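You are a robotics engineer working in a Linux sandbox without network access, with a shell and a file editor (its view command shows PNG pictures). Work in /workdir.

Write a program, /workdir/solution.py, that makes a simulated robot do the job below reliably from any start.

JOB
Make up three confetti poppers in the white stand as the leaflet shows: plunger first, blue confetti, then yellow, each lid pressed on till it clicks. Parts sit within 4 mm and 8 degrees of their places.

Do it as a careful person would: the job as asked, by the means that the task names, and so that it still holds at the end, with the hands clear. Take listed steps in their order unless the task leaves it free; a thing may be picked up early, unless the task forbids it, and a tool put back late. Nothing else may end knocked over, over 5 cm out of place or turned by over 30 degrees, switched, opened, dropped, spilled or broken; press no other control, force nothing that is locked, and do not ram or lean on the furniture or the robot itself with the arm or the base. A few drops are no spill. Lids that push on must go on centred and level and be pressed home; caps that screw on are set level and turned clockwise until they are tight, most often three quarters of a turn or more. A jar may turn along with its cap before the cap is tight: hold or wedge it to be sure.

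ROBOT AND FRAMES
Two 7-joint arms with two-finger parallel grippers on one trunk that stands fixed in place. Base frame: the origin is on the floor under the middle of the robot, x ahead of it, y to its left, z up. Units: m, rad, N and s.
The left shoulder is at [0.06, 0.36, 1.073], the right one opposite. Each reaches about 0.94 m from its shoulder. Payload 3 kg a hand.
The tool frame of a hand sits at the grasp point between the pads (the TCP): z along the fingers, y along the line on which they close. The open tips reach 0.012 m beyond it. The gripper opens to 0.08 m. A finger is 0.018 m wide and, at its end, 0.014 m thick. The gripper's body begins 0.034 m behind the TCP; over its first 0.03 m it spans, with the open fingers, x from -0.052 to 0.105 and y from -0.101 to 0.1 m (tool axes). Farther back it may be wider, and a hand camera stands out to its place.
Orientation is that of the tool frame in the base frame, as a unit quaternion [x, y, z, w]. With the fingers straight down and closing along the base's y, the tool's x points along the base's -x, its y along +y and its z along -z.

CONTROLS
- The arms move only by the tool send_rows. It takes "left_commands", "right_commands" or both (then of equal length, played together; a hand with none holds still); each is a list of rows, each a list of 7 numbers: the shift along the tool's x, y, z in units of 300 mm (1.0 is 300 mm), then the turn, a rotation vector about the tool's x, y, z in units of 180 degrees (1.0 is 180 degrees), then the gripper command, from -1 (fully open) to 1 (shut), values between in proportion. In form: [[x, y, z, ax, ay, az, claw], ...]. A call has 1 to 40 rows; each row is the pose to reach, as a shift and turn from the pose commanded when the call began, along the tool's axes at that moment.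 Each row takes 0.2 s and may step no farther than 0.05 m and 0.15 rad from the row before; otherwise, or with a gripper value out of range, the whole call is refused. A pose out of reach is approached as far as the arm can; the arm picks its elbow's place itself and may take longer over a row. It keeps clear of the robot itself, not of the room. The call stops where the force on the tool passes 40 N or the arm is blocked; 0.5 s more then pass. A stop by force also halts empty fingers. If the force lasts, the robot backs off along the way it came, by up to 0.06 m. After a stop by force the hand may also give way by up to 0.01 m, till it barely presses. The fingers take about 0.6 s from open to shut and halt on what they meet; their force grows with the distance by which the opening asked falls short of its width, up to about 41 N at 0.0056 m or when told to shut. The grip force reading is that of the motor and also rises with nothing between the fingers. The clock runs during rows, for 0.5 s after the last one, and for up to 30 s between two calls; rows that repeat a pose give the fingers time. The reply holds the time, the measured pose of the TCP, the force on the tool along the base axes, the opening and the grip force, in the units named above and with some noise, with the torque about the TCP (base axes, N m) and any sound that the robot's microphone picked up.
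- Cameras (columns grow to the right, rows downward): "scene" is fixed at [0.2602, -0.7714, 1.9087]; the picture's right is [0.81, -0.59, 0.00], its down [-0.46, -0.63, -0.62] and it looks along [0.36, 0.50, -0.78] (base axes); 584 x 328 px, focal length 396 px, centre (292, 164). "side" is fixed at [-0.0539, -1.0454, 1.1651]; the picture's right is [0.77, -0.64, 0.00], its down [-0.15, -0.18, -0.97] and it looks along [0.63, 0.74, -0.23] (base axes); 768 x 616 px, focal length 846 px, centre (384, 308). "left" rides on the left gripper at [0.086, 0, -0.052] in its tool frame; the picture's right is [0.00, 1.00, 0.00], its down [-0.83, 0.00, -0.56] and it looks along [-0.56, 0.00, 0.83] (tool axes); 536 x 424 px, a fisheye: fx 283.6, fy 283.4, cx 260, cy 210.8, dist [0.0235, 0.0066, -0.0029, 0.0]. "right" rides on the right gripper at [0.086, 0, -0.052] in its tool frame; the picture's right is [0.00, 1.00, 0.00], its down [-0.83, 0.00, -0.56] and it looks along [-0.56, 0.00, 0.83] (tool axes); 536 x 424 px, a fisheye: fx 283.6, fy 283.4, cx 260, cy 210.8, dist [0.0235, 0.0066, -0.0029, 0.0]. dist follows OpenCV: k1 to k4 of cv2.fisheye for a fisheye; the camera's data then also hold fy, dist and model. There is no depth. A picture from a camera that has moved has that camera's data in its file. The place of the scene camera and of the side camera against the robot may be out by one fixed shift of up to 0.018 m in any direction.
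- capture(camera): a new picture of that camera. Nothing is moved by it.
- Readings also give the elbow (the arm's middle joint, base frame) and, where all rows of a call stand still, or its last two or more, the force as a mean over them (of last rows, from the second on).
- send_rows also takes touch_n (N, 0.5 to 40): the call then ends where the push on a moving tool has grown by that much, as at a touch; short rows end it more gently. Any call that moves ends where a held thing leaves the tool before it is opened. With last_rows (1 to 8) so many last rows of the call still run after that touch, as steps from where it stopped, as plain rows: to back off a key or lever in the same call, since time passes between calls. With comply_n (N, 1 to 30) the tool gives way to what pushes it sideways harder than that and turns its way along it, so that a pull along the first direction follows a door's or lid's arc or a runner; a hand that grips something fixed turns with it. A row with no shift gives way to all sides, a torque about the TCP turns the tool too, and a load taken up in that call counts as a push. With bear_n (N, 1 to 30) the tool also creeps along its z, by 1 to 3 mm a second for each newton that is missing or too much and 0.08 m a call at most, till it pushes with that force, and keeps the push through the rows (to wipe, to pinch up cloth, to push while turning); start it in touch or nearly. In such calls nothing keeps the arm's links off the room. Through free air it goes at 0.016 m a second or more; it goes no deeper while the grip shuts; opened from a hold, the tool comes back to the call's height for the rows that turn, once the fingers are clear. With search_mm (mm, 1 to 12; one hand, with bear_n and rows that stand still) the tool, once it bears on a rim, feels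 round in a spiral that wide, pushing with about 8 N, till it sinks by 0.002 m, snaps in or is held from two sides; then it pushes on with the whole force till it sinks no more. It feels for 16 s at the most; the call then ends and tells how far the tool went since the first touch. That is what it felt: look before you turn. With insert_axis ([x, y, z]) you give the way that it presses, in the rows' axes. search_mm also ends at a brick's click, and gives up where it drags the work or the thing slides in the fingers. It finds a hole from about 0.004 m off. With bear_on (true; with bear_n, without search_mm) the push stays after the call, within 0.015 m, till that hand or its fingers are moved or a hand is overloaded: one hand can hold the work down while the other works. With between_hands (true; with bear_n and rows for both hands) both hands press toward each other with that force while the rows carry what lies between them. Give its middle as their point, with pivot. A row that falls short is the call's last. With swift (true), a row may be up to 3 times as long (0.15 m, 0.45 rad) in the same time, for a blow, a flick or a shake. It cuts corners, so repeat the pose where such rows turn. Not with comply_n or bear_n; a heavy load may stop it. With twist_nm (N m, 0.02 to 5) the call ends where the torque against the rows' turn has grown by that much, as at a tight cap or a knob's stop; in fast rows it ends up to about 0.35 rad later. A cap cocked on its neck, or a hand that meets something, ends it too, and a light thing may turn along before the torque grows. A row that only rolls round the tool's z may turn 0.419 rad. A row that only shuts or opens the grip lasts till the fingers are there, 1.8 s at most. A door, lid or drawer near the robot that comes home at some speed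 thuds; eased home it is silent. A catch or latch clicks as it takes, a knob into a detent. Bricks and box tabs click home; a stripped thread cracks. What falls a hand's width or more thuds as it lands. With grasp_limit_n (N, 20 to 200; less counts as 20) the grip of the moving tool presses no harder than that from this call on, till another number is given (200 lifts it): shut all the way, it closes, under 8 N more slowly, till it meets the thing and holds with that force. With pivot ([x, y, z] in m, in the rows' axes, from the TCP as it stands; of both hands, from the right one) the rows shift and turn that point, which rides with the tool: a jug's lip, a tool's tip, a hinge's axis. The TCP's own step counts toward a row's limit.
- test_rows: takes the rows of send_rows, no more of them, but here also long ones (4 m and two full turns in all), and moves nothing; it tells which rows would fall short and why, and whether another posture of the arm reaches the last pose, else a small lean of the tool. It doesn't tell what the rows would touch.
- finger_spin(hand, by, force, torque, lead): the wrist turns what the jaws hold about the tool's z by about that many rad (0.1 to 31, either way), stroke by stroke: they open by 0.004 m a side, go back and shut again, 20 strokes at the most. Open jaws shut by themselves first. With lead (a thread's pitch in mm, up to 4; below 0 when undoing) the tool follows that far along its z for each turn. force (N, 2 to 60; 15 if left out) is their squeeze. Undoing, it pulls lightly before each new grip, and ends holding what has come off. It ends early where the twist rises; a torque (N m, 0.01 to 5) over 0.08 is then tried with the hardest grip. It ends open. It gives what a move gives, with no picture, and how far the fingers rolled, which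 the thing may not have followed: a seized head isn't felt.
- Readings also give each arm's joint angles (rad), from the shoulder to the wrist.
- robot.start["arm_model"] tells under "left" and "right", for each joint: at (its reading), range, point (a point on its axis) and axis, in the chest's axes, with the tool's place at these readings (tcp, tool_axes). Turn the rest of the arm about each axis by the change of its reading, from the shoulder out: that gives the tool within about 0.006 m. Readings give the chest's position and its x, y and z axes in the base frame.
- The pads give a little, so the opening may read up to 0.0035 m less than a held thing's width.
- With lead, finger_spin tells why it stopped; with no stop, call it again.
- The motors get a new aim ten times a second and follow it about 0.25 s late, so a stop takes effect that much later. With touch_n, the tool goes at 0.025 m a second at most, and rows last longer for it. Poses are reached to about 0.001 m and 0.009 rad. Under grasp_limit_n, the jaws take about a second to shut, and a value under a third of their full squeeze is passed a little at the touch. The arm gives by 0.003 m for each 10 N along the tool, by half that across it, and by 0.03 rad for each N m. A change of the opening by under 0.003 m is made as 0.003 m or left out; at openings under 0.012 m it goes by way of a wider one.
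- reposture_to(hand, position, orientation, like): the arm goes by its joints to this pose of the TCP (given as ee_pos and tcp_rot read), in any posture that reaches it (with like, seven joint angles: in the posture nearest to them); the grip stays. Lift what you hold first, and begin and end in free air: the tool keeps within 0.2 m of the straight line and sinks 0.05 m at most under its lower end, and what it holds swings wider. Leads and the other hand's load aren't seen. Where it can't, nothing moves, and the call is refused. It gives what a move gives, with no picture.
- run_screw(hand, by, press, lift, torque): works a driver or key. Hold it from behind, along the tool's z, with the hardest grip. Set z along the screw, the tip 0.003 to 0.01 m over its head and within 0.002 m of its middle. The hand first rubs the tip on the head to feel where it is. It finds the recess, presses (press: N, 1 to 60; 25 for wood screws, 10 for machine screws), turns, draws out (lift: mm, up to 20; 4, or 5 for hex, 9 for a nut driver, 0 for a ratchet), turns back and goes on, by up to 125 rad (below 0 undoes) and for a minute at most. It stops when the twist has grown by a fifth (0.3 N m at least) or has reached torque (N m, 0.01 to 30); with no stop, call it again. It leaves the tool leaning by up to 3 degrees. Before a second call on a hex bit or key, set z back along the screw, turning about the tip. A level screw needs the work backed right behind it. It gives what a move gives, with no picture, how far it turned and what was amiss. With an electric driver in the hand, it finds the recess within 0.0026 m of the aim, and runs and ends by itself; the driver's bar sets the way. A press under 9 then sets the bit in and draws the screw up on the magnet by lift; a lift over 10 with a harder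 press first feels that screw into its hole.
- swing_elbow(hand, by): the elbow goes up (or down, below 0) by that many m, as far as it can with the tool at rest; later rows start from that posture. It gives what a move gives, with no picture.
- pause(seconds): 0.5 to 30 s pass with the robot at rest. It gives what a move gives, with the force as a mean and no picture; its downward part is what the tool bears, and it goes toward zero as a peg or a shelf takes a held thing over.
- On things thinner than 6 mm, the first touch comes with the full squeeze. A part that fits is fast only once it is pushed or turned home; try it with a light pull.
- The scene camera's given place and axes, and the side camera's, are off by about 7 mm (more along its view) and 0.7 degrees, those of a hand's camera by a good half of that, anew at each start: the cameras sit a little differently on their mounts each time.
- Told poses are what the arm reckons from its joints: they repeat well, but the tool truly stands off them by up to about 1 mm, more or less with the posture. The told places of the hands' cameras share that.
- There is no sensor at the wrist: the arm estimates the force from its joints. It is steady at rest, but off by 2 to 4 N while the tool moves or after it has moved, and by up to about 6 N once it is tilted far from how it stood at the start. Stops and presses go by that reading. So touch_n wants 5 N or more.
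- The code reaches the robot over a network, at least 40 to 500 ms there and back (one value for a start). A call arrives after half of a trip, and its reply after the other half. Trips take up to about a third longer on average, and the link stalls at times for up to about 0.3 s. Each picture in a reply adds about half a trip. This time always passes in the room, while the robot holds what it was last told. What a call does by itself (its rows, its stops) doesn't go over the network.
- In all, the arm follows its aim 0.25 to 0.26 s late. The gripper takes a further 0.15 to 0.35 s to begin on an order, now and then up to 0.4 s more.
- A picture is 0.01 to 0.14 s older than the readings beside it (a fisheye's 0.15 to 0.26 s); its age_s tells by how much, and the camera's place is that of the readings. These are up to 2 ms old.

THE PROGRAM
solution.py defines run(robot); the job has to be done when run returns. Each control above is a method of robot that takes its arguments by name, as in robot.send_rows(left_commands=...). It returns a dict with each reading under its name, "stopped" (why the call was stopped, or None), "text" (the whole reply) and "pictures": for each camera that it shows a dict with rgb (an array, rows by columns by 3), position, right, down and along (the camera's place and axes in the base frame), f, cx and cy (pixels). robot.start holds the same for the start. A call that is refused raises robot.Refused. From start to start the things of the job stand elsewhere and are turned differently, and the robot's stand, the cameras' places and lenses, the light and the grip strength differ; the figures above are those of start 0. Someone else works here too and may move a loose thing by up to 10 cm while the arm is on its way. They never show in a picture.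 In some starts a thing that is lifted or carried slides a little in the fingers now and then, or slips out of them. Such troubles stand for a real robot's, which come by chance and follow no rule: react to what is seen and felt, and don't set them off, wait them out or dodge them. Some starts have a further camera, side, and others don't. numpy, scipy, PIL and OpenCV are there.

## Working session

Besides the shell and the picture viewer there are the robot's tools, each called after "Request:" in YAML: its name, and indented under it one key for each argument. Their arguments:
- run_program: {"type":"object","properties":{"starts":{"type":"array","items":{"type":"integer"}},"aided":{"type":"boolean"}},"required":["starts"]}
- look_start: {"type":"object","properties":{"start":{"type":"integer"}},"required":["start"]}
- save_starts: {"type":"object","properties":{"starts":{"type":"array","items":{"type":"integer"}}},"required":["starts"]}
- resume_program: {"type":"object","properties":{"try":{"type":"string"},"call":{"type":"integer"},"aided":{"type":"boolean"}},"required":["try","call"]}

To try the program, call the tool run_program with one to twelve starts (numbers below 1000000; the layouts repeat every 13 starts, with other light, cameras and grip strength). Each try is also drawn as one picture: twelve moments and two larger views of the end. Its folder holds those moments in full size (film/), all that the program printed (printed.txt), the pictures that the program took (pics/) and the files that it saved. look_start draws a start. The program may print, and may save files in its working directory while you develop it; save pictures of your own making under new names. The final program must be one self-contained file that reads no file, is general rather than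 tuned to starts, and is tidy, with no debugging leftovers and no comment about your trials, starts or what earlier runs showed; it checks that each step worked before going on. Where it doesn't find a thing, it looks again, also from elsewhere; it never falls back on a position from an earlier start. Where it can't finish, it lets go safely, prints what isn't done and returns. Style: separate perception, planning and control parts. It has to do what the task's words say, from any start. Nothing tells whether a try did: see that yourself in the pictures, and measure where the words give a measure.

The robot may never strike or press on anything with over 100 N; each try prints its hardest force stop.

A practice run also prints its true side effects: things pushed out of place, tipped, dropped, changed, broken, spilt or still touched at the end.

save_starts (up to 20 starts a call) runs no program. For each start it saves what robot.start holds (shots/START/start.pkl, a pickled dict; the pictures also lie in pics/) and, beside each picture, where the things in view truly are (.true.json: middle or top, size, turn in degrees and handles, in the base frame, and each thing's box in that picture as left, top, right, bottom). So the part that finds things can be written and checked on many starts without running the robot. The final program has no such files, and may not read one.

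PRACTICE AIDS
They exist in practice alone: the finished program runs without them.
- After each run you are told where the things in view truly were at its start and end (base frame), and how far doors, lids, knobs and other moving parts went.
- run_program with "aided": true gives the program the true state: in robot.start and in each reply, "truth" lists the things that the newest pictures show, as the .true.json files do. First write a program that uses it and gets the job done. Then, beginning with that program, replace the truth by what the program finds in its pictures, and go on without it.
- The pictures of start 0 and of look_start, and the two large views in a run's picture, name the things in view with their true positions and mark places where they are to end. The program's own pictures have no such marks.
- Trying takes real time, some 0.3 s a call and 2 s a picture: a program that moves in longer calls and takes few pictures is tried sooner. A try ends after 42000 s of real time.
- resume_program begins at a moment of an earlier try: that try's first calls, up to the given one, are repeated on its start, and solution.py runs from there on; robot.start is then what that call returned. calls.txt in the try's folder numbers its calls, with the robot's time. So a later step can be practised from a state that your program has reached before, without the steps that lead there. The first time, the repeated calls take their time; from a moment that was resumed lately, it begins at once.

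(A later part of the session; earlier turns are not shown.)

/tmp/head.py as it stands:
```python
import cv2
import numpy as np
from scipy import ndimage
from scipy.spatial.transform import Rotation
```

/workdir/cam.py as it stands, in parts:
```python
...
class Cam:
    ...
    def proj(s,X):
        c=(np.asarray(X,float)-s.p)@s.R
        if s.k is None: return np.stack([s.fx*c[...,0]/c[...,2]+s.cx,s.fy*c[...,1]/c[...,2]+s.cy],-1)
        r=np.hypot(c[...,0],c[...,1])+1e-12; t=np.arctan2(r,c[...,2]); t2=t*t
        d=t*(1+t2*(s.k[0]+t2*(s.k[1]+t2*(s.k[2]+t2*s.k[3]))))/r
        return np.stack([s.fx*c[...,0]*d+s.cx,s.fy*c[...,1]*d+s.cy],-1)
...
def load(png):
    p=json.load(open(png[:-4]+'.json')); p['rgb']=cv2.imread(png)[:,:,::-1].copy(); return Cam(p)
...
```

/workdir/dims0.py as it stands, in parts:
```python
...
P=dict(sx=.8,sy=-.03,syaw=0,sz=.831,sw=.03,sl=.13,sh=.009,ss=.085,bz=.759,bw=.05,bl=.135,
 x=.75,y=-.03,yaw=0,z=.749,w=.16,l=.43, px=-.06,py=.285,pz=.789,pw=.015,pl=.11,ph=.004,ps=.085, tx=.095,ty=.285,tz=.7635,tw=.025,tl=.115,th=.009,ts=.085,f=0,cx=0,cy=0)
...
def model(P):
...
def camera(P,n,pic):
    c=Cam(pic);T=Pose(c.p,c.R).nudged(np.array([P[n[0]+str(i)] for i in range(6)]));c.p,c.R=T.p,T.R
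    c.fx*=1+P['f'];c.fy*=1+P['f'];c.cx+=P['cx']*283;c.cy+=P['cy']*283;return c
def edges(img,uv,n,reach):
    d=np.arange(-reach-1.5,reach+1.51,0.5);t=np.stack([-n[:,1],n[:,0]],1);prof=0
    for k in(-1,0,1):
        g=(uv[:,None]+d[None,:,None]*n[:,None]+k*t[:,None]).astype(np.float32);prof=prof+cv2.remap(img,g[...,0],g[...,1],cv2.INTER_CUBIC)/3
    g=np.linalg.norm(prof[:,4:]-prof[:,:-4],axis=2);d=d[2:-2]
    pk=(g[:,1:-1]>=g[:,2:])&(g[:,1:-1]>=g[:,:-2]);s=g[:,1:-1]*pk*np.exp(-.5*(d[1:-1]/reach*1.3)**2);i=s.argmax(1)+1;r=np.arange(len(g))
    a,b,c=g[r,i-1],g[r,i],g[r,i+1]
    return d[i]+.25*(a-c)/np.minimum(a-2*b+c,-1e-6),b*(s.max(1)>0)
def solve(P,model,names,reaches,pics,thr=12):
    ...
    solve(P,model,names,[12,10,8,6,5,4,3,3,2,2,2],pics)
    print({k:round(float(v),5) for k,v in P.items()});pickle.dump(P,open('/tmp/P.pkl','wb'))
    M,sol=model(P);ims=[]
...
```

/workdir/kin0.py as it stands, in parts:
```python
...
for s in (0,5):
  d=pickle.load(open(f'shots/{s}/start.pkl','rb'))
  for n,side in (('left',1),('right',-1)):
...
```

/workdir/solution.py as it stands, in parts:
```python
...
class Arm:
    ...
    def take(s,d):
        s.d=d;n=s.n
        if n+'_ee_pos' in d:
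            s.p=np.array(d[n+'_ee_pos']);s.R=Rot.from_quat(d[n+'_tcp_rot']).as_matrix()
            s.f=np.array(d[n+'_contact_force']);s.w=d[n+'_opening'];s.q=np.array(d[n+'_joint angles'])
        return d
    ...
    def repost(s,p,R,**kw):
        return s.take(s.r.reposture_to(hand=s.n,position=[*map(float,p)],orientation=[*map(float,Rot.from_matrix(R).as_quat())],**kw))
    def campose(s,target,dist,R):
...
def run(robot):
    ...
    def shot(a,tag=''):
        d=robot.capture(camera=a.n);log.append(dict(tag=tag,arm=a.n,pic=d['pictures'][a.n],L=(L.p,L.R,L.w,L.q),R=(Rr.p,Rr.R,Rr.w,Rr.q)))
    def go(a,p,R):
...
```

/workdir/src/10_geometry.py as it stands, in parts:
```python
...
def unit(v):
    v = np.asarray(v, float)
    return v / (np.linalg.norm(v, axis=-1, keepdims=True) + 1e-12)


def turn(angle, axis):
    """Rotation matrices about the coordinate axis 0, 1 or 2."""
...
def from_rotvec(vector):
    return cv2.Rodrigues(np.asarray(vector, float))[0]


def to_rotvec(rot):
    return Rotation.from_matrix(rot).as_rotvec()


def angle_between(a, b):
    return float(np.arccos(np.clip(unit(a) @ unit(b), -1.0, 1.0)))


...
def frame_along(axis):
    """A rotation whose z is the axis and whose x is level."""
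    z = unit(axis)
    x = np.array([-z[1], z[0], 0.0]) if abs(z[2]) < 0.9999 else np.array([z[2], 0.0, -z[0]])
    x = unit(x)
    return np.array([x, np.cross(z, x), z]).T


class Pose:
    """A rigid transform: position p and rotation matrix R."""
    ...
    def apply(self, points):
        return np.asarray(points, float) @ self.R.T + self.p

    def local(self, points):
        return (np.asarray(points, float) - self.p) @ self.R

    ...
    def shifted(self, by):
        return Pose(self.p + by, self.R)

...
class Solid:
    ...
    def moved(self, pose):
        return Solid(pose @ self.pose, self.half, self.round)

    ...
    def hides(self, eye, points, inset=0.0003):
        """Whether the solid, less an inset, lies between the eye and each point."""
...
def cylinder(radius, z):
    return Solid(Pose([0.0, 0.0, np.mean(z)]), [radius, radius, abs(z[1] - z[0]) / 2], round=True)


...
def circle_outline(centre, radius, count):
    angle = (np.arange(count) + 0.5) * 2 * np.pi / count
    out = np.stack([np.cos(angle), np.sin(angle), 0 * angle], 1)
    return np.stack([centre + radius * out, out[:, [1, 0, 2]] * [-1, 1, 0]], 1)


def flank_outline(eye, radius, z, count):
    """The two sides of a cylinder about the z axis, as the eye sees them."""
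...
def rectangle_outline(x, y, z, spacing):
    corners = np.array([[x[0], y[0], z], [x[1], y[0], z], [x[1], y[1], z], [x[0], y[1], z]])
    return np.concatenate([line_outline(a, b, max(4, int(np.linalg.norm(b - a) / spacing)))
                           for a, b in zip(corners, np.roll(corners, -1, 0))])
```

View /workdir/v/a.png

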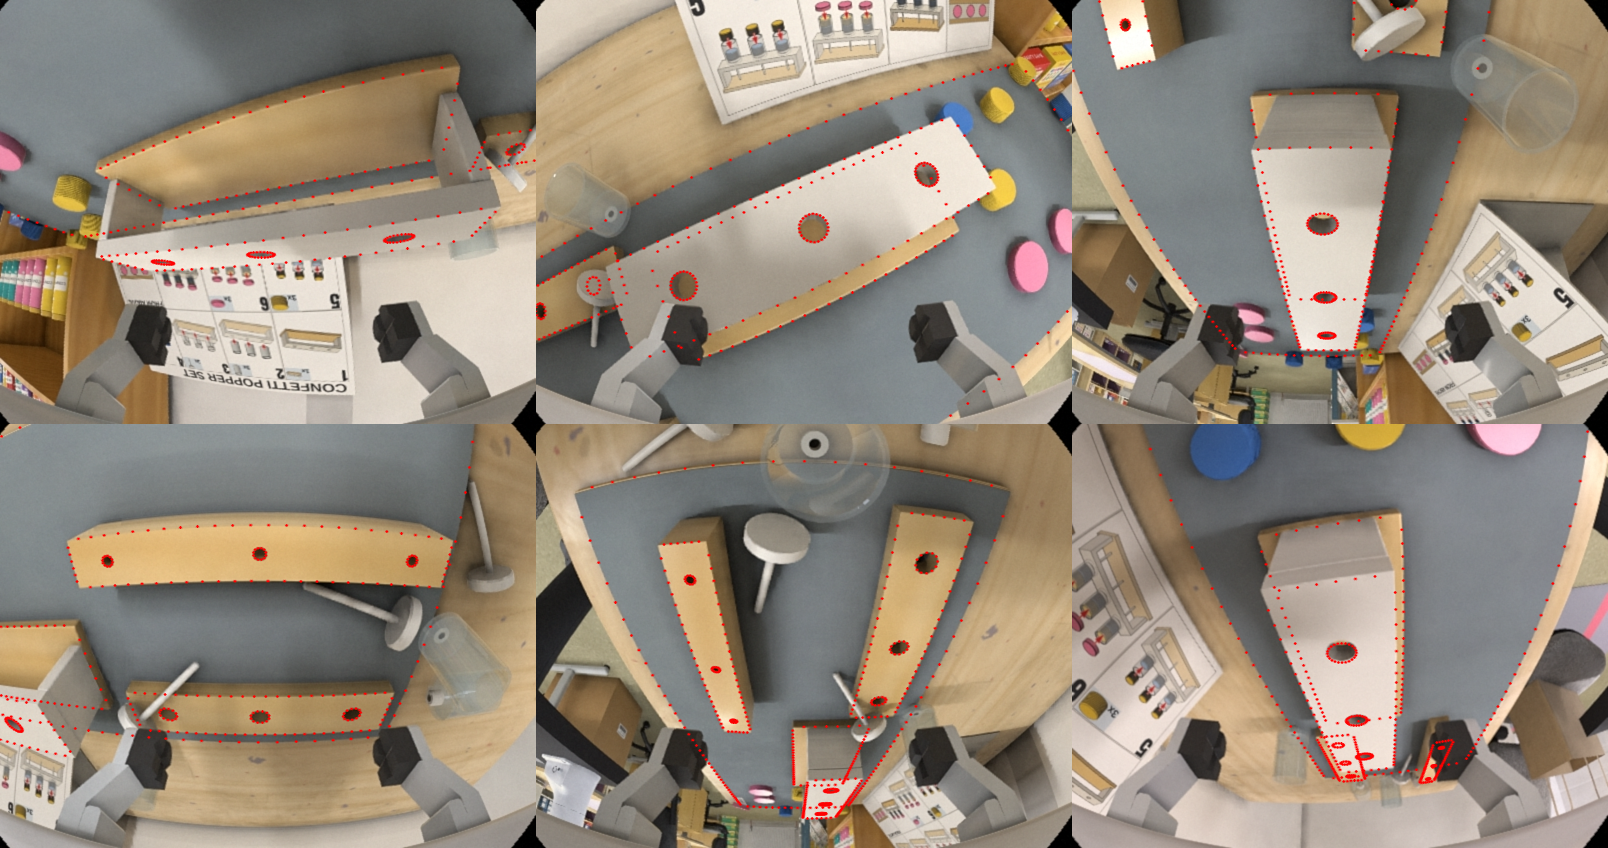

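```bash
cd /workdir; cat > dims1.py <<'E'
import sys; sys.argv=sys.argv[:1]
from dims0 import *
P0=pickle.load(open('/tmp/P.pkl','rb'));M0,sol0=model(P0)
cams=[(camera(P0,n,p),p['rgb'].astype(np.float32)) for n,p in pics]
def part(kind,P,eye):
    ax=np.array([np.sin(P['t'])*np.cos(P['a']),np.sin(P['t'])*np.sin(P['a']),np.cos(P['t'])]) if 't' in P else unit([P['u'],P['v'],1])
    T=Pose([P['x'],P['y'],P['z']],frame_along(ax) if 't' in P else turn(P['u'],1)@turn(-P['v'],0));e=T.local(eye);o=[];sol=[]
    def cyl(r,a,b,n,opaque=True,ends=(0,1)):
        for k in ends: o.append(circle_outline([0,0,(a,b)[k]],r,n))
        f=flank_outline(e,r,(a,b),n//3 if b-a>0.02 or n>20 else 4); o.append(f if len(f) else np.tile([[[9,9,9.],[1,0,0]]],(2*(n//3 if b-a>0.02 or n>20 else 4),1,1)))
        if opaque: sol.append(cylinder(r,(a,b)).moved(T))
    if kind=='tube':
        cyl(P['r'],-P['h']+P['nl'],P['h'],48,False);o.append(circle_outline([0,0,P['h']],P['ri'],48))
        cyl(P['nr'],-P['h'],-P['h']+P['nl'],16,False,());o.append(circle_outline([0,0,-P['h']+P['fl']],P['nr'],16));o.append(circle_outline([0,0,-P['h']+P['fl']],P['br'],12))
        sol.append(cylinder(P['nr'],(-P['h'],-P['h']+P['fl'])).moved(T));o.append(circle_outline([0,0,-P['h']],P['nr'],16));o.append(circle_outline([0,0,-P['h']],P['br'],12))
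    if kind=='plunger': cyl(P['r'],P['h']-P['d'],P['h'],36);cyl(P['sr'],-P['h'],P['h']-P['d'],18,True,(0,))
    if kind=='disc': cyl(P['r'],-P['h'],P['h'],36)
    o=np.concatenate(o);return np.stack([T.apply(o[:,0]),o[:,1]@T.R.T],1),sol
def fitpart(kind,P,fixed=(),thr=6):
  names=[k for k in P if k not in fixed]
  for reach in (4,3,3,2,2,1.5,1.5,1.5):
    Js=[];rs=[]
    for c,img in cams:
        if np.linalg.norm(c.p-[P['x'],P['y'],P['z']])>0.26: continue
        M,sol=part(kind,P,c.p);uv=c.proj(M[:,0]);ok=(uv[:,0]>10)&(uv[:,0]<526)&(uv[:,1]>10)&(uv[:,1]<375)&~((uv[:,1]>285)&(abs(abs(uv[:,0]-260)-150)<70))&(M[:,0,2]<2)
        for s in sol+sol0: ok&=~s.hides(c.p,M[:,0],0.0001)
        if ok.sum()<5: continue
        uv=uv[ok];t=unit(c.proj(M[ok,0]+1e-4*M[ok,1])-uv);nr=np.stack([-t[:,1],t[:,0]],1);off,st=edges(img,uv,nr,reach);g=st>thr;J=[]
        for k in names: Q=dict(P);Q[k]+=1e-5;J.append(((c.proj(part(kind,Q,c.p)[0][ok,0])-uv)*nr).sum(1)/1e-5)
        Js.append(np.array(J).T[g]);rs.append(off[g])
    J=np.concatenate(Js);r=np.concatenate(rs);dx=np.zeros(len(names))
    for _ in range(8):
        w=1/(1+((r-J@dx)/(reach/4))**2);dx=np.linalg.solve(J.T@(J*w[:,None])+np.eye(len(names))*1e2,J.T@(w*r))
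    for k,v in zip(names,dx): P[k]+=v
  print(kind,len(Js),round(np.median(abs(r-J@dx)),2),{k:round(float(v)*1e3,1) for k,v in P.items()})
td=dict(r=.0235,ri=.021,h=.0415,nl=.013,fl=.016,nr=.008,br=.0035);d=np.radians
fitpart('tube',dict(x=.764,y=.411,z=.781,u=0,v=0,**td))
fitpart('tube',dict(x=.904,y=.131,z=.79,u=0,v=0,**td))
fitpart('tube',dict(x=.831,y=.462,z=.763,t=d(90),a=d(90),**td))
pd=dict(r=.02,h=.0405,d=.009,sr=.003)
fitpart('plunger',dict(x=.672,y=.422,z=.752,t=d(77),a=d(21),**pd))
fitpart('plunger',dict(x=.733,y=.323,z=.761,t=d(77),a=d(72),**pd))
fitpart('plunger',dict(x=.814,y=.175,z=.769,t=d(64),a=d(-47),**pd))
for x,y in((.85,-.23),(.85,-.315),(.765,-.23)): fitpart('disc',dict(x=x,y=y,z=.762,u=0,v=0,r=.019,h=.013))
for x,y in((.675,-.23),(.675,-.315)): fitpart('disc',dict(x=x,y=y,z=.755,u=0,v=0,r=.027,h=.006))
E
python3 dims1.py
```

```text
tube 9 0.39 {'x': 764.4, 'y': 410.5, 'z': 780.0, 'u': 0.3, 'v': 0.3, 'r': 23.5, 'ri': 20.8, 'h': 43.0, 'nl': 16.5, 'fl': 16.5, 'nr': 7.9, 'br': 3.3}
tube 4 0.33 {'x': 904.2, 'y': 130.3, 'z': 791.5, 'u': -4.0, 'v': -1.2, 'r': 23.3, 'ri': 20.7, 'h': 40.5, 'nl': 10.7, 'fl': 11.0, 'nr': 7.9, 'br': 3.4}
tube 7 0.38 {'x': 831.5, 'y': 461.2, 'z': 762.4, 't': 1570.4, 'a': 1580.5, 'r': 23.4, 'ri': 23.1, 'h': 41.5, 'nl': 12.8, 'fl': 12.9, 'nr': 7.9, 'br': 4.7}
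plunger 8 0.32 {'x': 673.1, 'y': 421.7, 'z': 752.4, 't': 1349.0, 'a': 405.7, 'r': 20.0, 'h': 39.5, 'd': 7.9, 'sr': 2.9}
plunger 8 0.28 {'x': 733.2, 'y': 323.2, 'z': 761.4, 't': 1349.3, 'a': 1308.3, 'r': 20.0, 'h': 39.5, 'd': 7.7, 'sr': 2.9}
plunger 7 0.3 {'x': 815.1, 'y': 173.9, 'z': 769.0, 't': 1119.6, 'a': -923.5, 'r': 20.0, 'h': 39.8, 'd': 8.0, 'sr': 3.0}
disc 2 0.19 {'x': 854.8, 'y': -229.0, 'z': 750.8, 'u': 15.7, 'v': 15.2, 'r': 20.5, 'h': 11.8}
disc 2 0.33 {'x': 848.4, 'y': -315.5, 'z': 762.0, 'u': 4.0, 'v': 50.1, 'r': 18.9, 'h': 12.0}
disc 4 0.27 {'x': 762.9, 'y': -231.0, 'z': 762.6, 'u': -45.4, 'v': 0.7, 'r': 19.0, 'h': 12.8}
disc 5 0.33 {'x': 673.4, 'y': -230.4, 'z': 757.1, 'u': -6.6, 'v': 47.9, 'r': 27.5, 'h': 0.2}
disc 2 0.23 {'x': 673.2, 'y': -317.0, 'z': 753.5, 'u': -0.5, 'v': -8.5, 'r': 27.4, 'h': 5.5}
```

```bash
cd /workdir
python3 - <<'E'
from cam import *
def draw(im,c,lo,hi,col):
    import itertools
    C=np.array(list(itertools.product(*zip(lo,hi))))
    for a,b in itertools.combinations(range(8),2):
        if bin(a^b).count('1')==1:
            X=C[a]+np.linspace(0,1,40)[:,None]*(C[b]-C[a]); X=X[((X-c.p)@c.R)[:,2]>0.05]
            if len(X)>1: cv2.polylines(im,[c.proj(X).astype(np.int32)],False,col,1)
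ims=[]
for f,by in [('shots/0/pics/000_scene.png',-.03),('shots/1/pics/000_scene.png',.02),('shots/7/pics/000_scene.png',.07),('runs/003_start0/pics/051_right.png',-.03),('runs/003_start0/pics/034_right.png',-.03),('shots/6/pics/000_side.png',.07)]:
    c=load(f);im=c.rgb[:,:,::-1].copy()
    draw(im,c,(0.555,by-0.445,0.70),(1.25,by+0.75,0.74),(0,0,255))
    draw(im,c,(0.85,by-1.2,0.5),(1.2,by-0.47,1.5),(0,255,0))
    draw(im,c,(0.15,by+0.65,0.5),(0.6,by+1.1,1.0),(255,0,0))
    draw(im,c,(0.95,by-0.4,0.74),(1.14,by+0.02,1.005),(255,0,255))
    ims.append(cv2.resize(im,(584,int(584*im.shape[0]/im.shape[1]))))
ims=[cv2.copyMakeBorder(i,0,(470 if k>2 else 340)-i.shape[0],0,0,0) if i.shape[0]<=(470 if k>2 else 340) else i[:340] for k,i in enumerate(ims)]
cv2.imwrite('v/a.png',np.vstack([np.hstack(ims[:3]),np.hstack(ims[3:])]))
E
```

```text
(no output)
```

View /workdir/v/a.png

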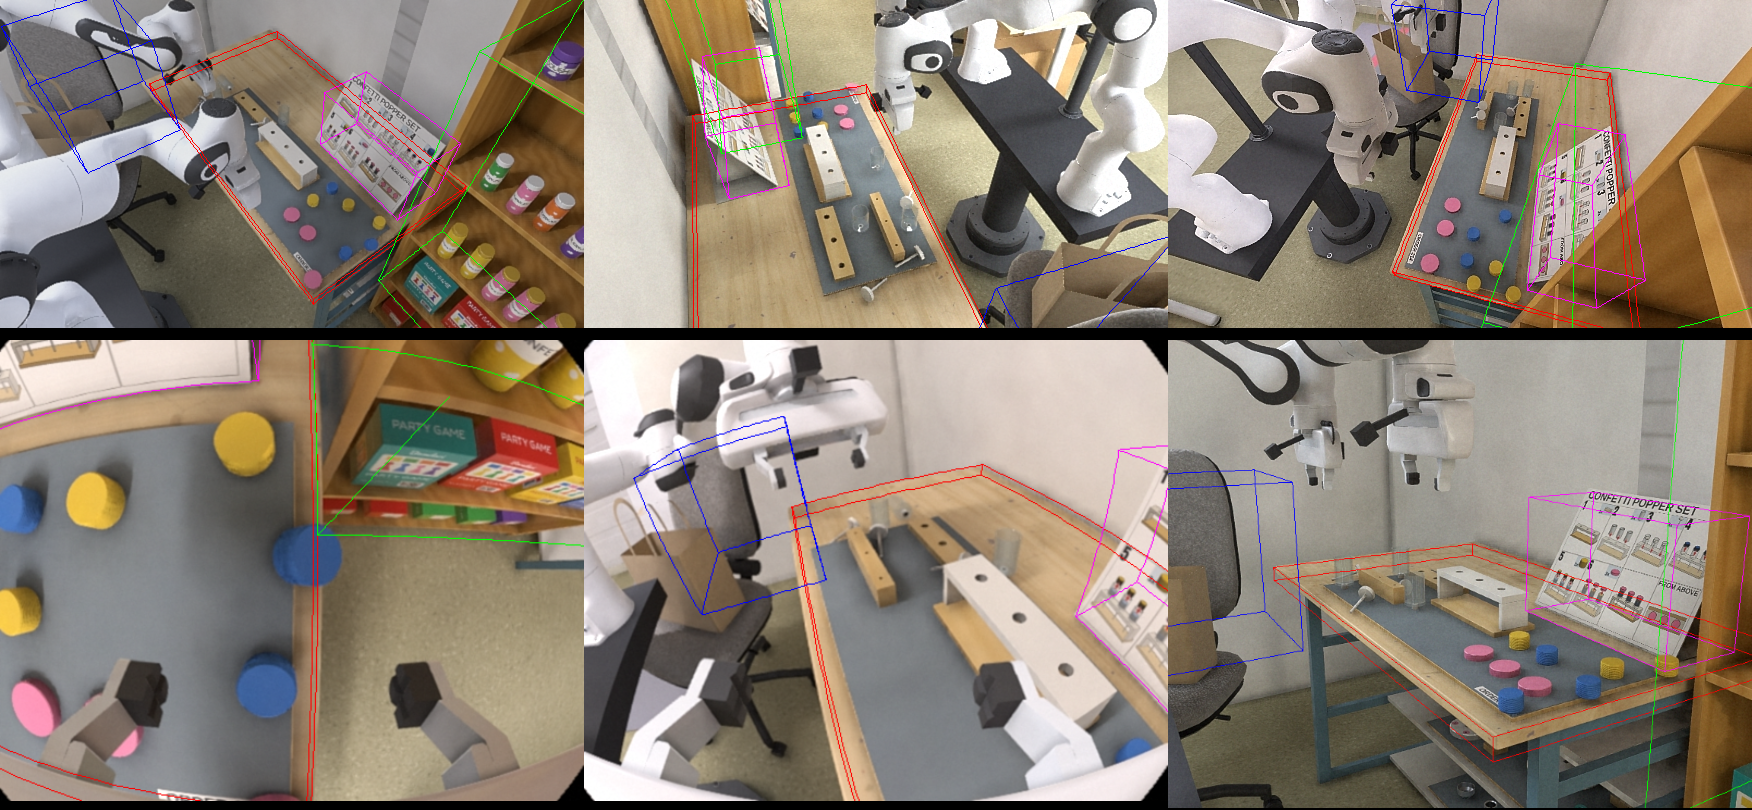

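```bash
cd /workdir
cat > src/00_head.py <<'E'
"""Makes up three confetti poppers in the white stand: tubes, plungers, blue, yellow, lids.

The file has these parts: geometry, models of the kit and the robot, perception, planning, control, the job.
Everything is located with the hand cameras, by fitting the known shapes to the edges in their pictures.
"""
import itertools

import cv2
import numpy as np
from scipy import ndimage
from scipy.spatial.transform import Rotation

E
cat > build.sh <<'E'
#!/bin/bash
# ./build.sh [extra files]: joins the sources into solution.py
cd /workdir
python3 - "$@" <<'P'
import glob,sys
parts=[open(f).read().strip('\n') for f in sorted(glob.glob('src/*.py'))+sys.argv[1:]]
open('solution.py','w').write('\n\n\n'.join(parts)+'\n')
P
python3 -m py_compile solution.py
E
chmod +x build.sh
cat > src/20_models.py <<'E'
# ---------------------------------------------------------------- models of the kit and the robot

class RoundShape:
    """A part that is round about its z, which points up once it is fitted. The origin is its middle."""

    def __init__(self, name, sections, clear=(), rings=()):
        self.name = name
        self.sections = list(sections) + list(clear)
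        self.rings = [(r, z) for r, *ends in self.sections for z in ends] + list(rings)
        self.solids = [cylinder(r, ends) for r, *ends in self.sections]
        self.opaque = self.solids[:len(sections)]
        self.radius = max(section[0] for section in self.sections)
        self.top = max(section[2] for section in self.sections)

    def outline(self, eye):
        pieces = [circle_outline(z * UP, r, int(10 + 1300 * r)) for r, z in self.rings]
        pieces += [flank_outline(eye, r, (a, b), int(2 + 250 * (b - a))) for r, a, b in self.sections]
        return np.concatenate(pieces)


class FlatShape:
    """A fixture of blocks whose top faces and drilled holes give its outline."""

    def __init__(self, name, blocks, holes, hidden=()):
        self.name = name
        self.solids = self.opaque = [box(*block) for block in list(blocks) + list(hidden)]
        self.edges = np.concatenate([rectangle_outline(x, y, z[1], 0.01) for x, y, z in blocks]
                                    + [circle_outline(centre, r, int(8 + 1900 * r)) for centre, r in holes])

    def outline(self, eye):
        return self.edges


HOLE_ROW = (-0.085, 0.0, 0.085)
BOARD_THICKNESS = 0.009
STAND_HEIGHT = 0.082
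NOZZLE_FOOT, TUBE_FOOT, TUBE_FLOOR = -0.0415, -0.0285, -0.0255
TUBE_BORE, DISC_THICKNESS = 0.021, 0.008

BOARD = FlatShape("board",
                  [((-0.16, 0.16), (-0.43, 0.43), (-BOARD_THICKNESS, 0.0)),
                   ((-0.075, -0.045), (0.175, 0.395), (0.0, 0.040)),
                   ((0.068, 0.122), (0.165, 0.405), (0.0, 0.016))],
                  [((-0.06, 0.285 + y, 0.040), 0.0033) for y in HOLE_ROW]
                  + [((0.095, 0.285 + y, 0.016), 0.0085) for y in HOLE_ROW])
STAND = FlatShape("stand",
                  [((-0.032, 0.032), (-0.135, 0.135), (0.070, STAND_HEIGHT)),
                   ((-0.05, 0.05), (-0.135, 0.135), (0.0, 0.012))],
                  [((0.0, y, STAND_HEIGHT), 0.0085) for y in HOLE_ROW],
                  [((-0.032, 0.032), (side * 0.123, side * 0.135), (0.0, 0.075)) for side in (-1, 1)])
TUBE = RoundShape("tube", [(0.008, NOZZLE_FOOT, TUBE_FLOOR)], clear=[(0.0235, TUBE_FOOT, 0.0415)],
                  rings=[(TUBE_BORE, 0.0415), (0.0035, TUBE_FLOOR), (0.0035, NOZZLE_FOOT)])
PLUNGER = RoundShape("plunger", [(0.02, 0.04 - DISC_THICKNESS, 0.04), (0.003, -0.04, 0.04 - DISC_THICKNESS)])
BLUE = RoundShape("blue confetti", [(0.019, -0.013, 0.013)])
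YELLOW = RoundShape("yellow confetti", [(0.019, -0.013, 0.013)])
LID = RoundShape("lid", [(0.027, -0.006, 0.006)])

BENCH = box((-0.20, 0.50), (-0.45, 0.75), (-0.06, -BOARD_THICKNESS))
KEEP_OUT = [box((-0.005, 0.15), (-0.42, 0.04), (0.0, 0.32)).moved(Pose([0.195, 0.0, -0.009], turn(0.52, 1))),  # leaflet
            box((0.14, 0.60), (-1.30, -0.465), (-0.75, 1.10)),  # shelves
            box((-0.75, -0.22), (0.70, 1.30), (-0.75, 0.33))]  # chair


class Body:
    """A shape at a pose in the base frame."""

    def __init__(self, shape, pose):
        self.shape, self.pose = shape, pose

    def solids(self):
        return [solid.moved(self.pose) for solid in self.shape.solids]

    def opaque(self):
        return [solid.moved(self.pose) for solid in self.shape.opaque]

    def at(self, height):
        """The point of its axis at that height over its origin."""
        return self.pose.p + height * self.pose.axis


PAD_CENTRE, PAD_HALF = 0.003, 0.009
HAND_BODY = [box((-0.022, 0.022), (-0.102, 0.102), (-0.050, -0.034)),
             box((-0.030, 0.030), (-0.102, 0.102), (-0.110, -0.050)),
             box((-0.052, -0.028), (-0.017, 0.017), (-0.083, -0.044))]
HAND_FITTINGS = [box((0.075, 0.116), (-0.018, 0.018), (-0.085, -0.044)),  # camera
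                 box((0.030, 0.080), (-0.008, 0.008), (-0.100, -0.068)),  # its stalk
                 box((-0.030, 0.030), (-0.090, 0.090), (-0.155, -0.110))]  # cable and grip


def finger_solids(opening):
    """The fingers in the tool frame, from the tips to the roots."""
    steps = [(PAD_HALF, (0.0, 0.0145), (-0.006, 0.012)), (0.010, (0.007, 0.021), (-0.017, -0.006)),
             (0.0105, (0.010, 0.026), (-0.034, -0.017))]
    return [box((-x, x), side * (opening / 2 + np.array(y)), z) for x, y, z in steps for side in (-1, 1)]


SIDES = {"left": 1, "right": -1}
JOINT_RANGE = np.array([[-2.862, 2.862], [-1.727, 1.727], [-2.862, 2.862], [0.5, 3.036],
                        [-2.862, 2.862], [-0.575, 3.124], [-3.647, 2.076]])
UPPER_ARM, FOREARM = np.array([0.0825, 0.0, 0.316]), np.array([-0.0825, 0.0, 0.384])
WRIST_TO_TOOL = np.array([-0.088, 0.0, 0.207])


class ArmModel:
    """Kinematics of one arm. The left one is the mirror image of the right."""

    def __init__(self, name, start):
        self.side = SIDES[name]
        self.shoulder = np.array(start["chest position"]) + start["arm_model"][name]["point"][0]

    def forward(self, q):
        """Tool position, tool rotation, elbow and wrist for joint angles (... x 7)."""
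        q, m = np.asarray(q, float), -self.side
        rot = turn(m * q[..., 0], 2) @ turn(q[..., 1], 1) @ turn(m * q[..., 2], 2)
        elbow = self.shoulder + rot @ UPPER_ARM
        rot = rot @ turn(q[..., 3], 1)
        wrist = elbow + rot @ FOREARM
        rot = rot @ turn(m * q[..., 4], 2) @ turn(q[..., 5], 1)
        return wrist + rot @ WRIST_TO_TOOL, rot @ turn(m * q[..., 6], 2), elbow, wrist

    def tool(self, q):
        return Pose(*self.forward(q)[:2])

    def postures(self, pose, step=0.02):
        """All postures that reach the pose, found in closed form for each angle of the last joint."""
        m = -self.side
        q7 = np.arange(*JOINT_RANGE[6], step)
        flange = pose.R @ turn(-m * q7, 2)
        span = pose.p - flange @ WRIST_TO_TOOL - self.shoulder
        upper, fore = np.linalg.norm(UPPER_ARM), np.linalg.norm(FOREARM)
        bend = ((span ** 2).sum(1) - upper ** 2 - fore ** 2) / (2 * upper * fore)
        q4 = np.arccos(np.clip(bend, -1, 1)) + angle_between(UPPER_ARM, FOREARM)
        in_forearm = turn(-q4, 1) @ UPPER_ARM + FOREARM
        in_flange = np.einsum("nji,nj->ni", flange, span)
        ratio = in_forearm[:, 2] / np.hypot(in_flange[:, 0], in_flange[:, 2])
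        keep = (np.abs(bend) < 1) & (np.abs(ratio) < 1)
        q7, q4, flange, in_forearm, in_flange, ratio = (a[keep] for a in (q7, q4, flange, in_forearm, in_flange, ratio))
        found = []
        for branch in (1, -1):
            q6 = np.arctan2(-in_flange[:, 0], in_flange[:, 2]) + branch * np.arccos(ratio)
            across = np.einsum("nij,nj->ni", turn(q6, 1), in_flange) * np.sign(in_forearm[:, :1])
            q5 = -np.arctan2(across[:, 1], across[:, 0])
            rot = flange @ turn(-q6, 1) @ turn(-q5, 2) @ turn(-q4, 1)
            for s in (1, -1):
                q1, q3 = np.arctan2(s * rot[:, 1, 2], s * rot[:, 0, 2]), np.arctan2(s * rot[:, 2, 1], -s * rot[:, 2, 0])
                q2 = s * np.arccos(np.clip(rot[:, 2, 2], -1, 1))
                found.append(np.stack([m * q1, q2, m * q3, q4, m * q5, (q6 + 2) % (2 * np.pi) - 2, q7], 1))
        q = np.concatenate(found)
        return q[((q > JOINT_RANGE[:, 0]) & (q < JOINT_RANGE[:, 1])).all(1)]
E
cat > src/30_vision.py <<'E'
# ---------------------------------------------------------------- perception: pictures and edge fitting

class Mount:
    """How a hand camera truly sits, as a correction to its told place."""

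    def __init__(self):
        self.pose = Pose()


def sample(image, uv):
    """Image values at subpixel positions (... x 2)."""
    flat = np.asarray(uv, np.float32).reshape(-1, 2)
    width = 1024
    padded = np.resize(flat, (-(-max(len(flat), 1) // width), width, 2))
    values = cv2.remap(image, padded, None, cv2.INTER_LINEAR, borderMode=cv2.BORDER_REPLICATE)
    return values.reshape((-1,) + image.shape[2:])[:len(flat)].reshape(uv.shape[:-1] + image.shape[2:])


class View:
    """A picture of a hand's fisheye camera, with the tool pose and opening that it was taken at."""

    def __init__(self, picture, mount, tool, opening):
        axes = np.array([picture["right"], picture["down"], picture["along"]], float).T
        self.told = Pose(picture["position"], Rotation.from_matrix(axes).as_matrix())
        self.mount, self.tool, self.opening = mount, tool, opening
        self.focal = np.array([picture["f"], picture["fy"]])
        self.centre = np.array([picture["cx"], picture["cy"]])
        self.lens = np.append(np.array(picture["dist"], float)[::-1], 1.0)
        self.rgb = picture["rgb"].astype(np.float32)
        self.size = np.array(self.rgb.shape[1::-1])
        self.hand = [solid.moved(tool) for solid in finger_solids(opening) + HAND_BODY]
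        self.cache = {}

    @property
    def pose(self):
        return self.told @ self.mount.pose

    def project(self, points):
        c = self.pose.local(points)
        off_axis = np.hypot(c[..., 0], c[..., 1]) + 1e-12
        angle = np.minimum(np.arctan2(off_axis, c[..., 2]), 1.5)
        return c[..., :2] * (angle * np.polyval(self.lens, angle ** 2) / off_axis)[..., None] * self.focal + self.centre

    def rays(self, uv):
        flat = (uv - self.centre) / self.focal
        bent = angle = np.linalg.norm(flat, axis=-1, keepdims=True) + 1e-12
        for _ in range(6):
            angle = bent / np.polyval(self.lens, angle ** 2)
        return np.concatenate([flat / bent * np.sin(angle), np.cos(angle)], -1) @ self.pose.R.T

    def framed(self, uv):
        return ((uv > 5) & (uv < self.size - 6)).all(-1) & (np.linalg.norm(uv - self.centre, axis=-1) < 295)

    def sees(self, points, blockers=()):
        """Which points are in the picture and hidden by neither the hand nor the blockers."""
        seen = self.framed(self.project(points))
        eye = self.pose.p
        for solids, inset in ((self.hand, -0.001), (blockers, 0.0002)):
            for solid in solids:
                seen[seen] = ~solid.hides(eye, points[seen], inset)
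        return seen

    def edge_field(self):
        """Per pixel a vector at twice the angle of the edge's normal, of length 1 at a clear edge."""
        if "edges" not in self.cache:
            log = np.log(cv2.GaussianBlur(self.rgb, (0, 0), 0.8) + 25.0)
            gx, gy = cv2.Sobel(log, -1, 1, 0, scale=0.125), cv2.Sobel(log, -1, 0, 1, scale=0.125)
            xx, yy, xy = (cv2.GaussianBlur(t.sum(2), (0, 0), 0.8) for t in (gx * gx, gy * gy, gx * gy))
            grain = 4.0 * np.percentile(xx + yy, 25) + 5e-5
            self.cache["edges"] = np.dstack([xx - yy, 2 * xy]) / (xx + yy + grain)[..., None]
        return self.cache["edges"]

    def nearest_edges(self, uv, normals, reach):
        """For each point the offset along its normal to the likeliest edge, and a weight for that edge."""
        steps = np.arange(-np.ceil(reach) - 1.5, np.ceil(reach) + 1.6, 0.5)
        line = uv[:, None] + steps[:, None] * normals[:, None]
        along = (normals[:, ::-1] * [-1, 1])[:, None]
        profile = np.mean([sample(self.rgb, line + k * along) for k in (-1.3, 0.0, 1.3)], 0)
        slope = np.linalg.norm(profile[:, 4:] - profile[:, :-4], axis=2)
        before, here, after, steps = slope[:, :-2], slope[:, 1:-1], slope[:, 2:], steps[3:-3]
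        contrast = here / (profile.mean((1, 2))[:, None] + 25.0)
        merit = np.sqrt(contrast) * ((here >= before) & (here >= after)) * np.exp(-(steps / reach) ** 2)
        best = np.arange(len(uv)), merit.argmax(1)
        curve = np.minimum(before[best] - 2 * here[best] + after[best], -1e-6)
        offset = steps[best[1]] + np.clip(0.25 * (before[best] - after[best]) / curve, -0.25, 0.25)
        return offset, np.clip(contrast[best] / 0.08 - 0.25, 0.0, 1.0) * (merit[best] > 0)


def visible_outline(body, view, blockers):
    """The points of a body's outline that the view shows, and the outline's normals in the picture."""
    outline = body.shape.outline(body.pose.local(view.pose.p))
    points, tangents = body.pose.apply(outline[:, 0]), outline[:, 1] @ body.pose.R.T
    seen = view.sees(points, body.opaque() + list(blockers))
    points, tangents = points[seen], tangents[seen]
    along = unit(view.project(points + 1e-4 * tangents) - view.project(points))
    return points, along[:, ::-1] * [-1, 1]


def edge_support(body, views, blockers=(), shifts=None):
    """How well edges in the views bear out the body's outline, from 0 to 1; for each shift if any are given."""
    moves = np.zeros((1, 3)) if shifts is None else shifts
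    total, count = np.zeros(len(moves)), 20
    for view in views:
        points, normals = visible_outline(body, view, blockers)
        doubled = np.stack([normals[:, 0] ** 2 - normals[:, 1] ** 2, 2 * normals[:, 0] * normals[:, 1]], 1)
        if len(points):
            total += (sample(view.edge_field(), view.project(points + moves[:, None])) * doubled).sum((1, 2))
            count += len(points)
    return float(total[0] / count) if shifts is None else total / count


class Prior:
    """Where something is expected, with the spreads of its shift and turn along the given axes."""

    def __init__(self, pose, shift, twist, axes=np.eye(3)):
        self.pose = pose
        self.weight = np.zeros((6, 6))
        for k, spread in ((0, shift), (3, twist)):
            self.weight[k:k + 3, k:k + 3] = axes @ np.diag(np.ones(3) / np.square(spread)) @ axes.T

    def pull(self, pose):
        return np.append(self.pose.p - pose.p, to_rotvec(self.pose.R @ pose.R.T))


def align(priors, views, blockers=(), reaches=(4, 3, 2, 1.5), mount=None):
    """Moves the bodies (the keys of priors) till their outlines lie on edges; also corrects the mount if given."""
    bodies = list(priors)
    if mount is not None:
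        priors = {**priors, mount: Prior(Pose(), 0.006, 0.01)}
    for reach in reaches:
        slopes, offsets, weights = [], [], []
        for (k, body), view in itertools.product(enumerate(bodies), views):
            others = [solid for other in bodies if other is not body for solid in other.opaque()]
            points, normals = visible_outline(body, view, others + list(blockers))
            if len(points) < 3:
                continue
            uv, camera = view.project(points), view.pose
            offset, weight = view.nearest_edges(uv, normals, reach)
            gain = ((view.project(points + 1e-5 * np.eye(3)[:, None]) - uv) * normals).sum(2).T / 1e-5
            slope = np.zeros((len(points), 6 * len(priors)))
            slope[:, 6 * k:6 * k + 6] = np.hstack([gain, np.cross(points - body.pose.p, gain)])
            if mount is not None:
                slope[:, -6:] = -np.hstack([gain @ view.told.R, np.cross(points - camera.p, gain) @ view.told.R])
            slopes.append(slope)
            offsets.append(offset)
            weights.append(weight)
        if not slopes:
            return
        slope, offset, weight = np.concatenate(slopes), np.concatenate(offsets), np.concatenate(weights)
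        stiffness = block_diag(*[prior.weight for prior in priors.values()])
        pull = stiffness @ np.concatenate([prior.pull(thing.pose) for thing, prior in priors.items()])
        step = np.zeros(slope.shape[1])
        for scale in (1.0, 0.6, 0.4, 0.3, 0.3):
            w = weight / (1 + ((offset - slope @ step) / (scale * reach)) ** 2)
            step = np.linalg.solve(slope.T @ (slope * w[:, None]) + stiffness, slope.T @ (w * offset) + pull)
        for thing, move in zip(priors, step.reshape(-1, 6)):
            thing.pose = Pose(thing.pose.p + move[:3], from_rotvec(move[3:]) @ thing.pose.R)


def level_prior(body, shift=0.02, height=0.01):
    """For something that stands level, with its place and heading free."""
    yaw = np.arctan2(body.pose.R[1, 0], body.pose.R[0, 0])
    return Prior(Pose(body.pose.p, turn(yaw, 2)), [shift, shift, height], [2e-4, 2e-4, 0.2])


def shift_grid(reach, step, axes=np.eye(3)[:2]):
    """Shifts on a square grid along the axes."""
    ticks = np.arange(-round(reach / step), round(reach / step) + 1) * step
    return np.array(list(itertools.product(ticks, repeat=len(axes)))) @ np.asarray(axes)
E
sed -i 's/^from scipy import ndimage/from scipy import ndimage\nfrom scipy.linalg import block_diag/' src/00_head.py
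cat > src/32_fixtures.py <<'E'
# ---------------------------------------------------------------- perception: board and stand

WORK_HEIGHT = 0.75


def top_down(views, measure, x, y, height):
    """A per-pixel measure, averaged over the views, on a level grid; NaN where no view sees it."""
    grid = np.stack(np.meshgrid(x, y, [height], indexing="ij"), -1)[:, :, 0]
    total, count = np.zeros(grid.shape[:2]), np.zeros(grid.shape[:2])
    for view in views:
        seen = view.sees(grid.reshape(-1, 3)).reshape(count.shape)
        total += seen * sample(measure(view), view.project(grid))
        count += seen
    return np.where(count > 0, total / np.maximum(count, 1), np.nan)


def search_plane(shape, pattern, views, measure, centre, height, reach, yaws):
    """The level pose about a centre at which the measure looks most like pattern(local points)."""
    cell = 0.005
    half = np.max([np.abs(solid.pose.p) + solid.half for solid in shape.solids], 0)[:2] + 0.06
    x, y = (centre[k] + np.arange(-half[k] - reach[k], half[k] + reach[k], cell) for k in (0, 1))
    field = top_down(views, measure, x, y, height)
    field = np.nan_to_num(field - np.nanmean(field)).astype(np.float32)
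    local = np.stack(np.meshgrid(*(np.arange(-h, h, cell) for h in half), [0.0], indexing="ij"), -1)[:, :, 0]
    best = (-np.inf, None)
    for yaw in yaws:
        match = cv2.matchTemplate(field, pattern(local @ turn(yaw, 2)).astype(np.float32), cv2.TM_CCORR)
        i, j = np.unravel_index(match.argmax(), match.shape)
        if match[i, j] > best[0]:
            best = (match[i, j], Pose([x[i] + half[0], y[j] + half[1], centre[2]], turn(yaw, 2)))
    return Body(shape, best[1])


def coolness(view):
    """High on the blue-grey mat, low on wood."""
    smooth = cv2.GaussianBlur(view.rgb, (0, 0), 1.0) + 5.0
    return np.clip(np.log(smooth[..., 2] / smooth[..., 0]), -0.4, 0.15)


def paleness(view):
    """High on white things: the level of the darkest colour channel."""
    return np.log(cv2.GaussianBlur(view.rgb, (0, 0), 0.7).min(2) + 10.0)


def inner_against_rim(points, half, rim):
    """+ within a rectangle, - in a band round it, summing to nothing."""
    outside = (np.abs(points[..., :2]) - half).max(-1)
    inner, band = (outside < 0) & (outside > -rim), (outside > 0) & (outside < rim)
    return inner / inner.sum() - band / band.sum()


def settle(body, views, blockers=()):
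    """Refines a rough level pose by its edges."""
    for reach, step in ((0.018, 0.003), (0.003, 0.0015)):
        shifts = shift_grid(reach, step)
        body.pose = body.pose.shifted(shifts[edge_support(body, views, blockers, shifts).argmax()])
    align({body: level_prior(body)}, views, blockers, (8, 6, 4, 3, 2))
    return body


def find_board(views):
    board = search_plane(BOARD, lambda points: inner_against_rim(points, (0.16, 0.43), 0.035), views, coolness,
                         (0.75, 0.0, WORK_HEIGHT), WORK_HEIGHT, (0.12, 0.3), np.radians(np.arange(-12, 13, 2)))
    return settle(board, views)


def find_stand(views, board):
    stand = search_plane(STAND, lambda points: inner_against_rim(points, (0.032, 0.135), 0.03), views, paleness,
                         board.pose.p, board.pose.p[2] + STAND_HEIGHT, (0.15, 0.2), np.radians(np.arange(-30, 31, 3)))
    return settle(stand, views)
E
./build.sh; cat > t_board.py <<'E'
from solution import *
import pickle,time,sys
np.set_printoptions(precision=4,suppress=True,linewidth=200)
def tool(d,n): return Pose(d[n+'_ee_pos'],Rotation.from_quat(d[n+'_tcp_rot']).as_matrix())
for s in range(13):
    d=pickle.load(open(f'shots/{s}/start.pkl','rb'));t=time.time()
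    vs=[View(d['pictures'][n],Mount(),tool(d,n),0.08) for n in SIDES]
    b=find_board(vs);st=find_stand(vs,b)
    print(s,b.pose.p,to_rotvec(b.pose.R)[2].round(3),round(edge_support(b,vs),2),st.pose.p,to_rotvec(st.pose.R)[2].round(3),round(edge_support(st,vs),2),round(time.time()-t,1))
E
python3 t_board.py
```

```text
0 [ 0.7492 -0.0254  0.75  ] -0.015 0.55 [ 0.8091 -0.0354  0.7441] -0.014 0.6 0.3
1 [0.7499 0.0155 0.7499] 0.002 0.61 [0.7984 0.014  0.7518] 0.005 0.7 0.3
2 [0.751  0.0222 0.7455] 0.002 0.61 [0.8023 0.0191 0.7436] -0.004 0.71 0.3
3 [0.757  0.0172 0.7452] 0.006 0.58 [0.8037 0.0164 0.7375] 0.058 0.42 0.3
4 [0.7521 0.0217 0.7492] -0.001 0.76 [0.8022 0.0179 0.7464] -0.007 0.69 0.3
5 [0.7517 0.0171 0.7473] 0.004 0.59 [0.7975 0.0183 0.7522] 0.002 0.75 0.3
6 [0.7535 0.0676 0.742 ] -0.005 0.61 [0.8045 0.0667 0.7419] -0.006 0.67 0.3
7 [0.7458 0.0605 0.7543] -0.002 0.53 [0.7859 0.0638 0.7532] 0.009 0.54 0.3
8 [0.7489 0.1297 0.7456] -0.006 0.55 [0.8057 0.1262 0.7411] -0.003 0.55 0.3
9 [0.7503 0.1174 0.7575] 0.003 0.68 [0.7949 0.0997 0.7562] -0.034 0.42 0.2
10 [0.7498 0.0215 0.7441] 0.005 0.64 [0.8007 0.0184 0.7373] -0.031 0.59 0.3
11 [0.7482 0.0173 0.7498] 0.01 0.61 [0.7941 0.02   0.7537] 0.011 0.69 0.3
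12 [ 0.7545 -0.0324  0.7443] 0.003 0.72 [ 0.8019 -0.0328  0.7456] 0.001 0.78 0.3
```

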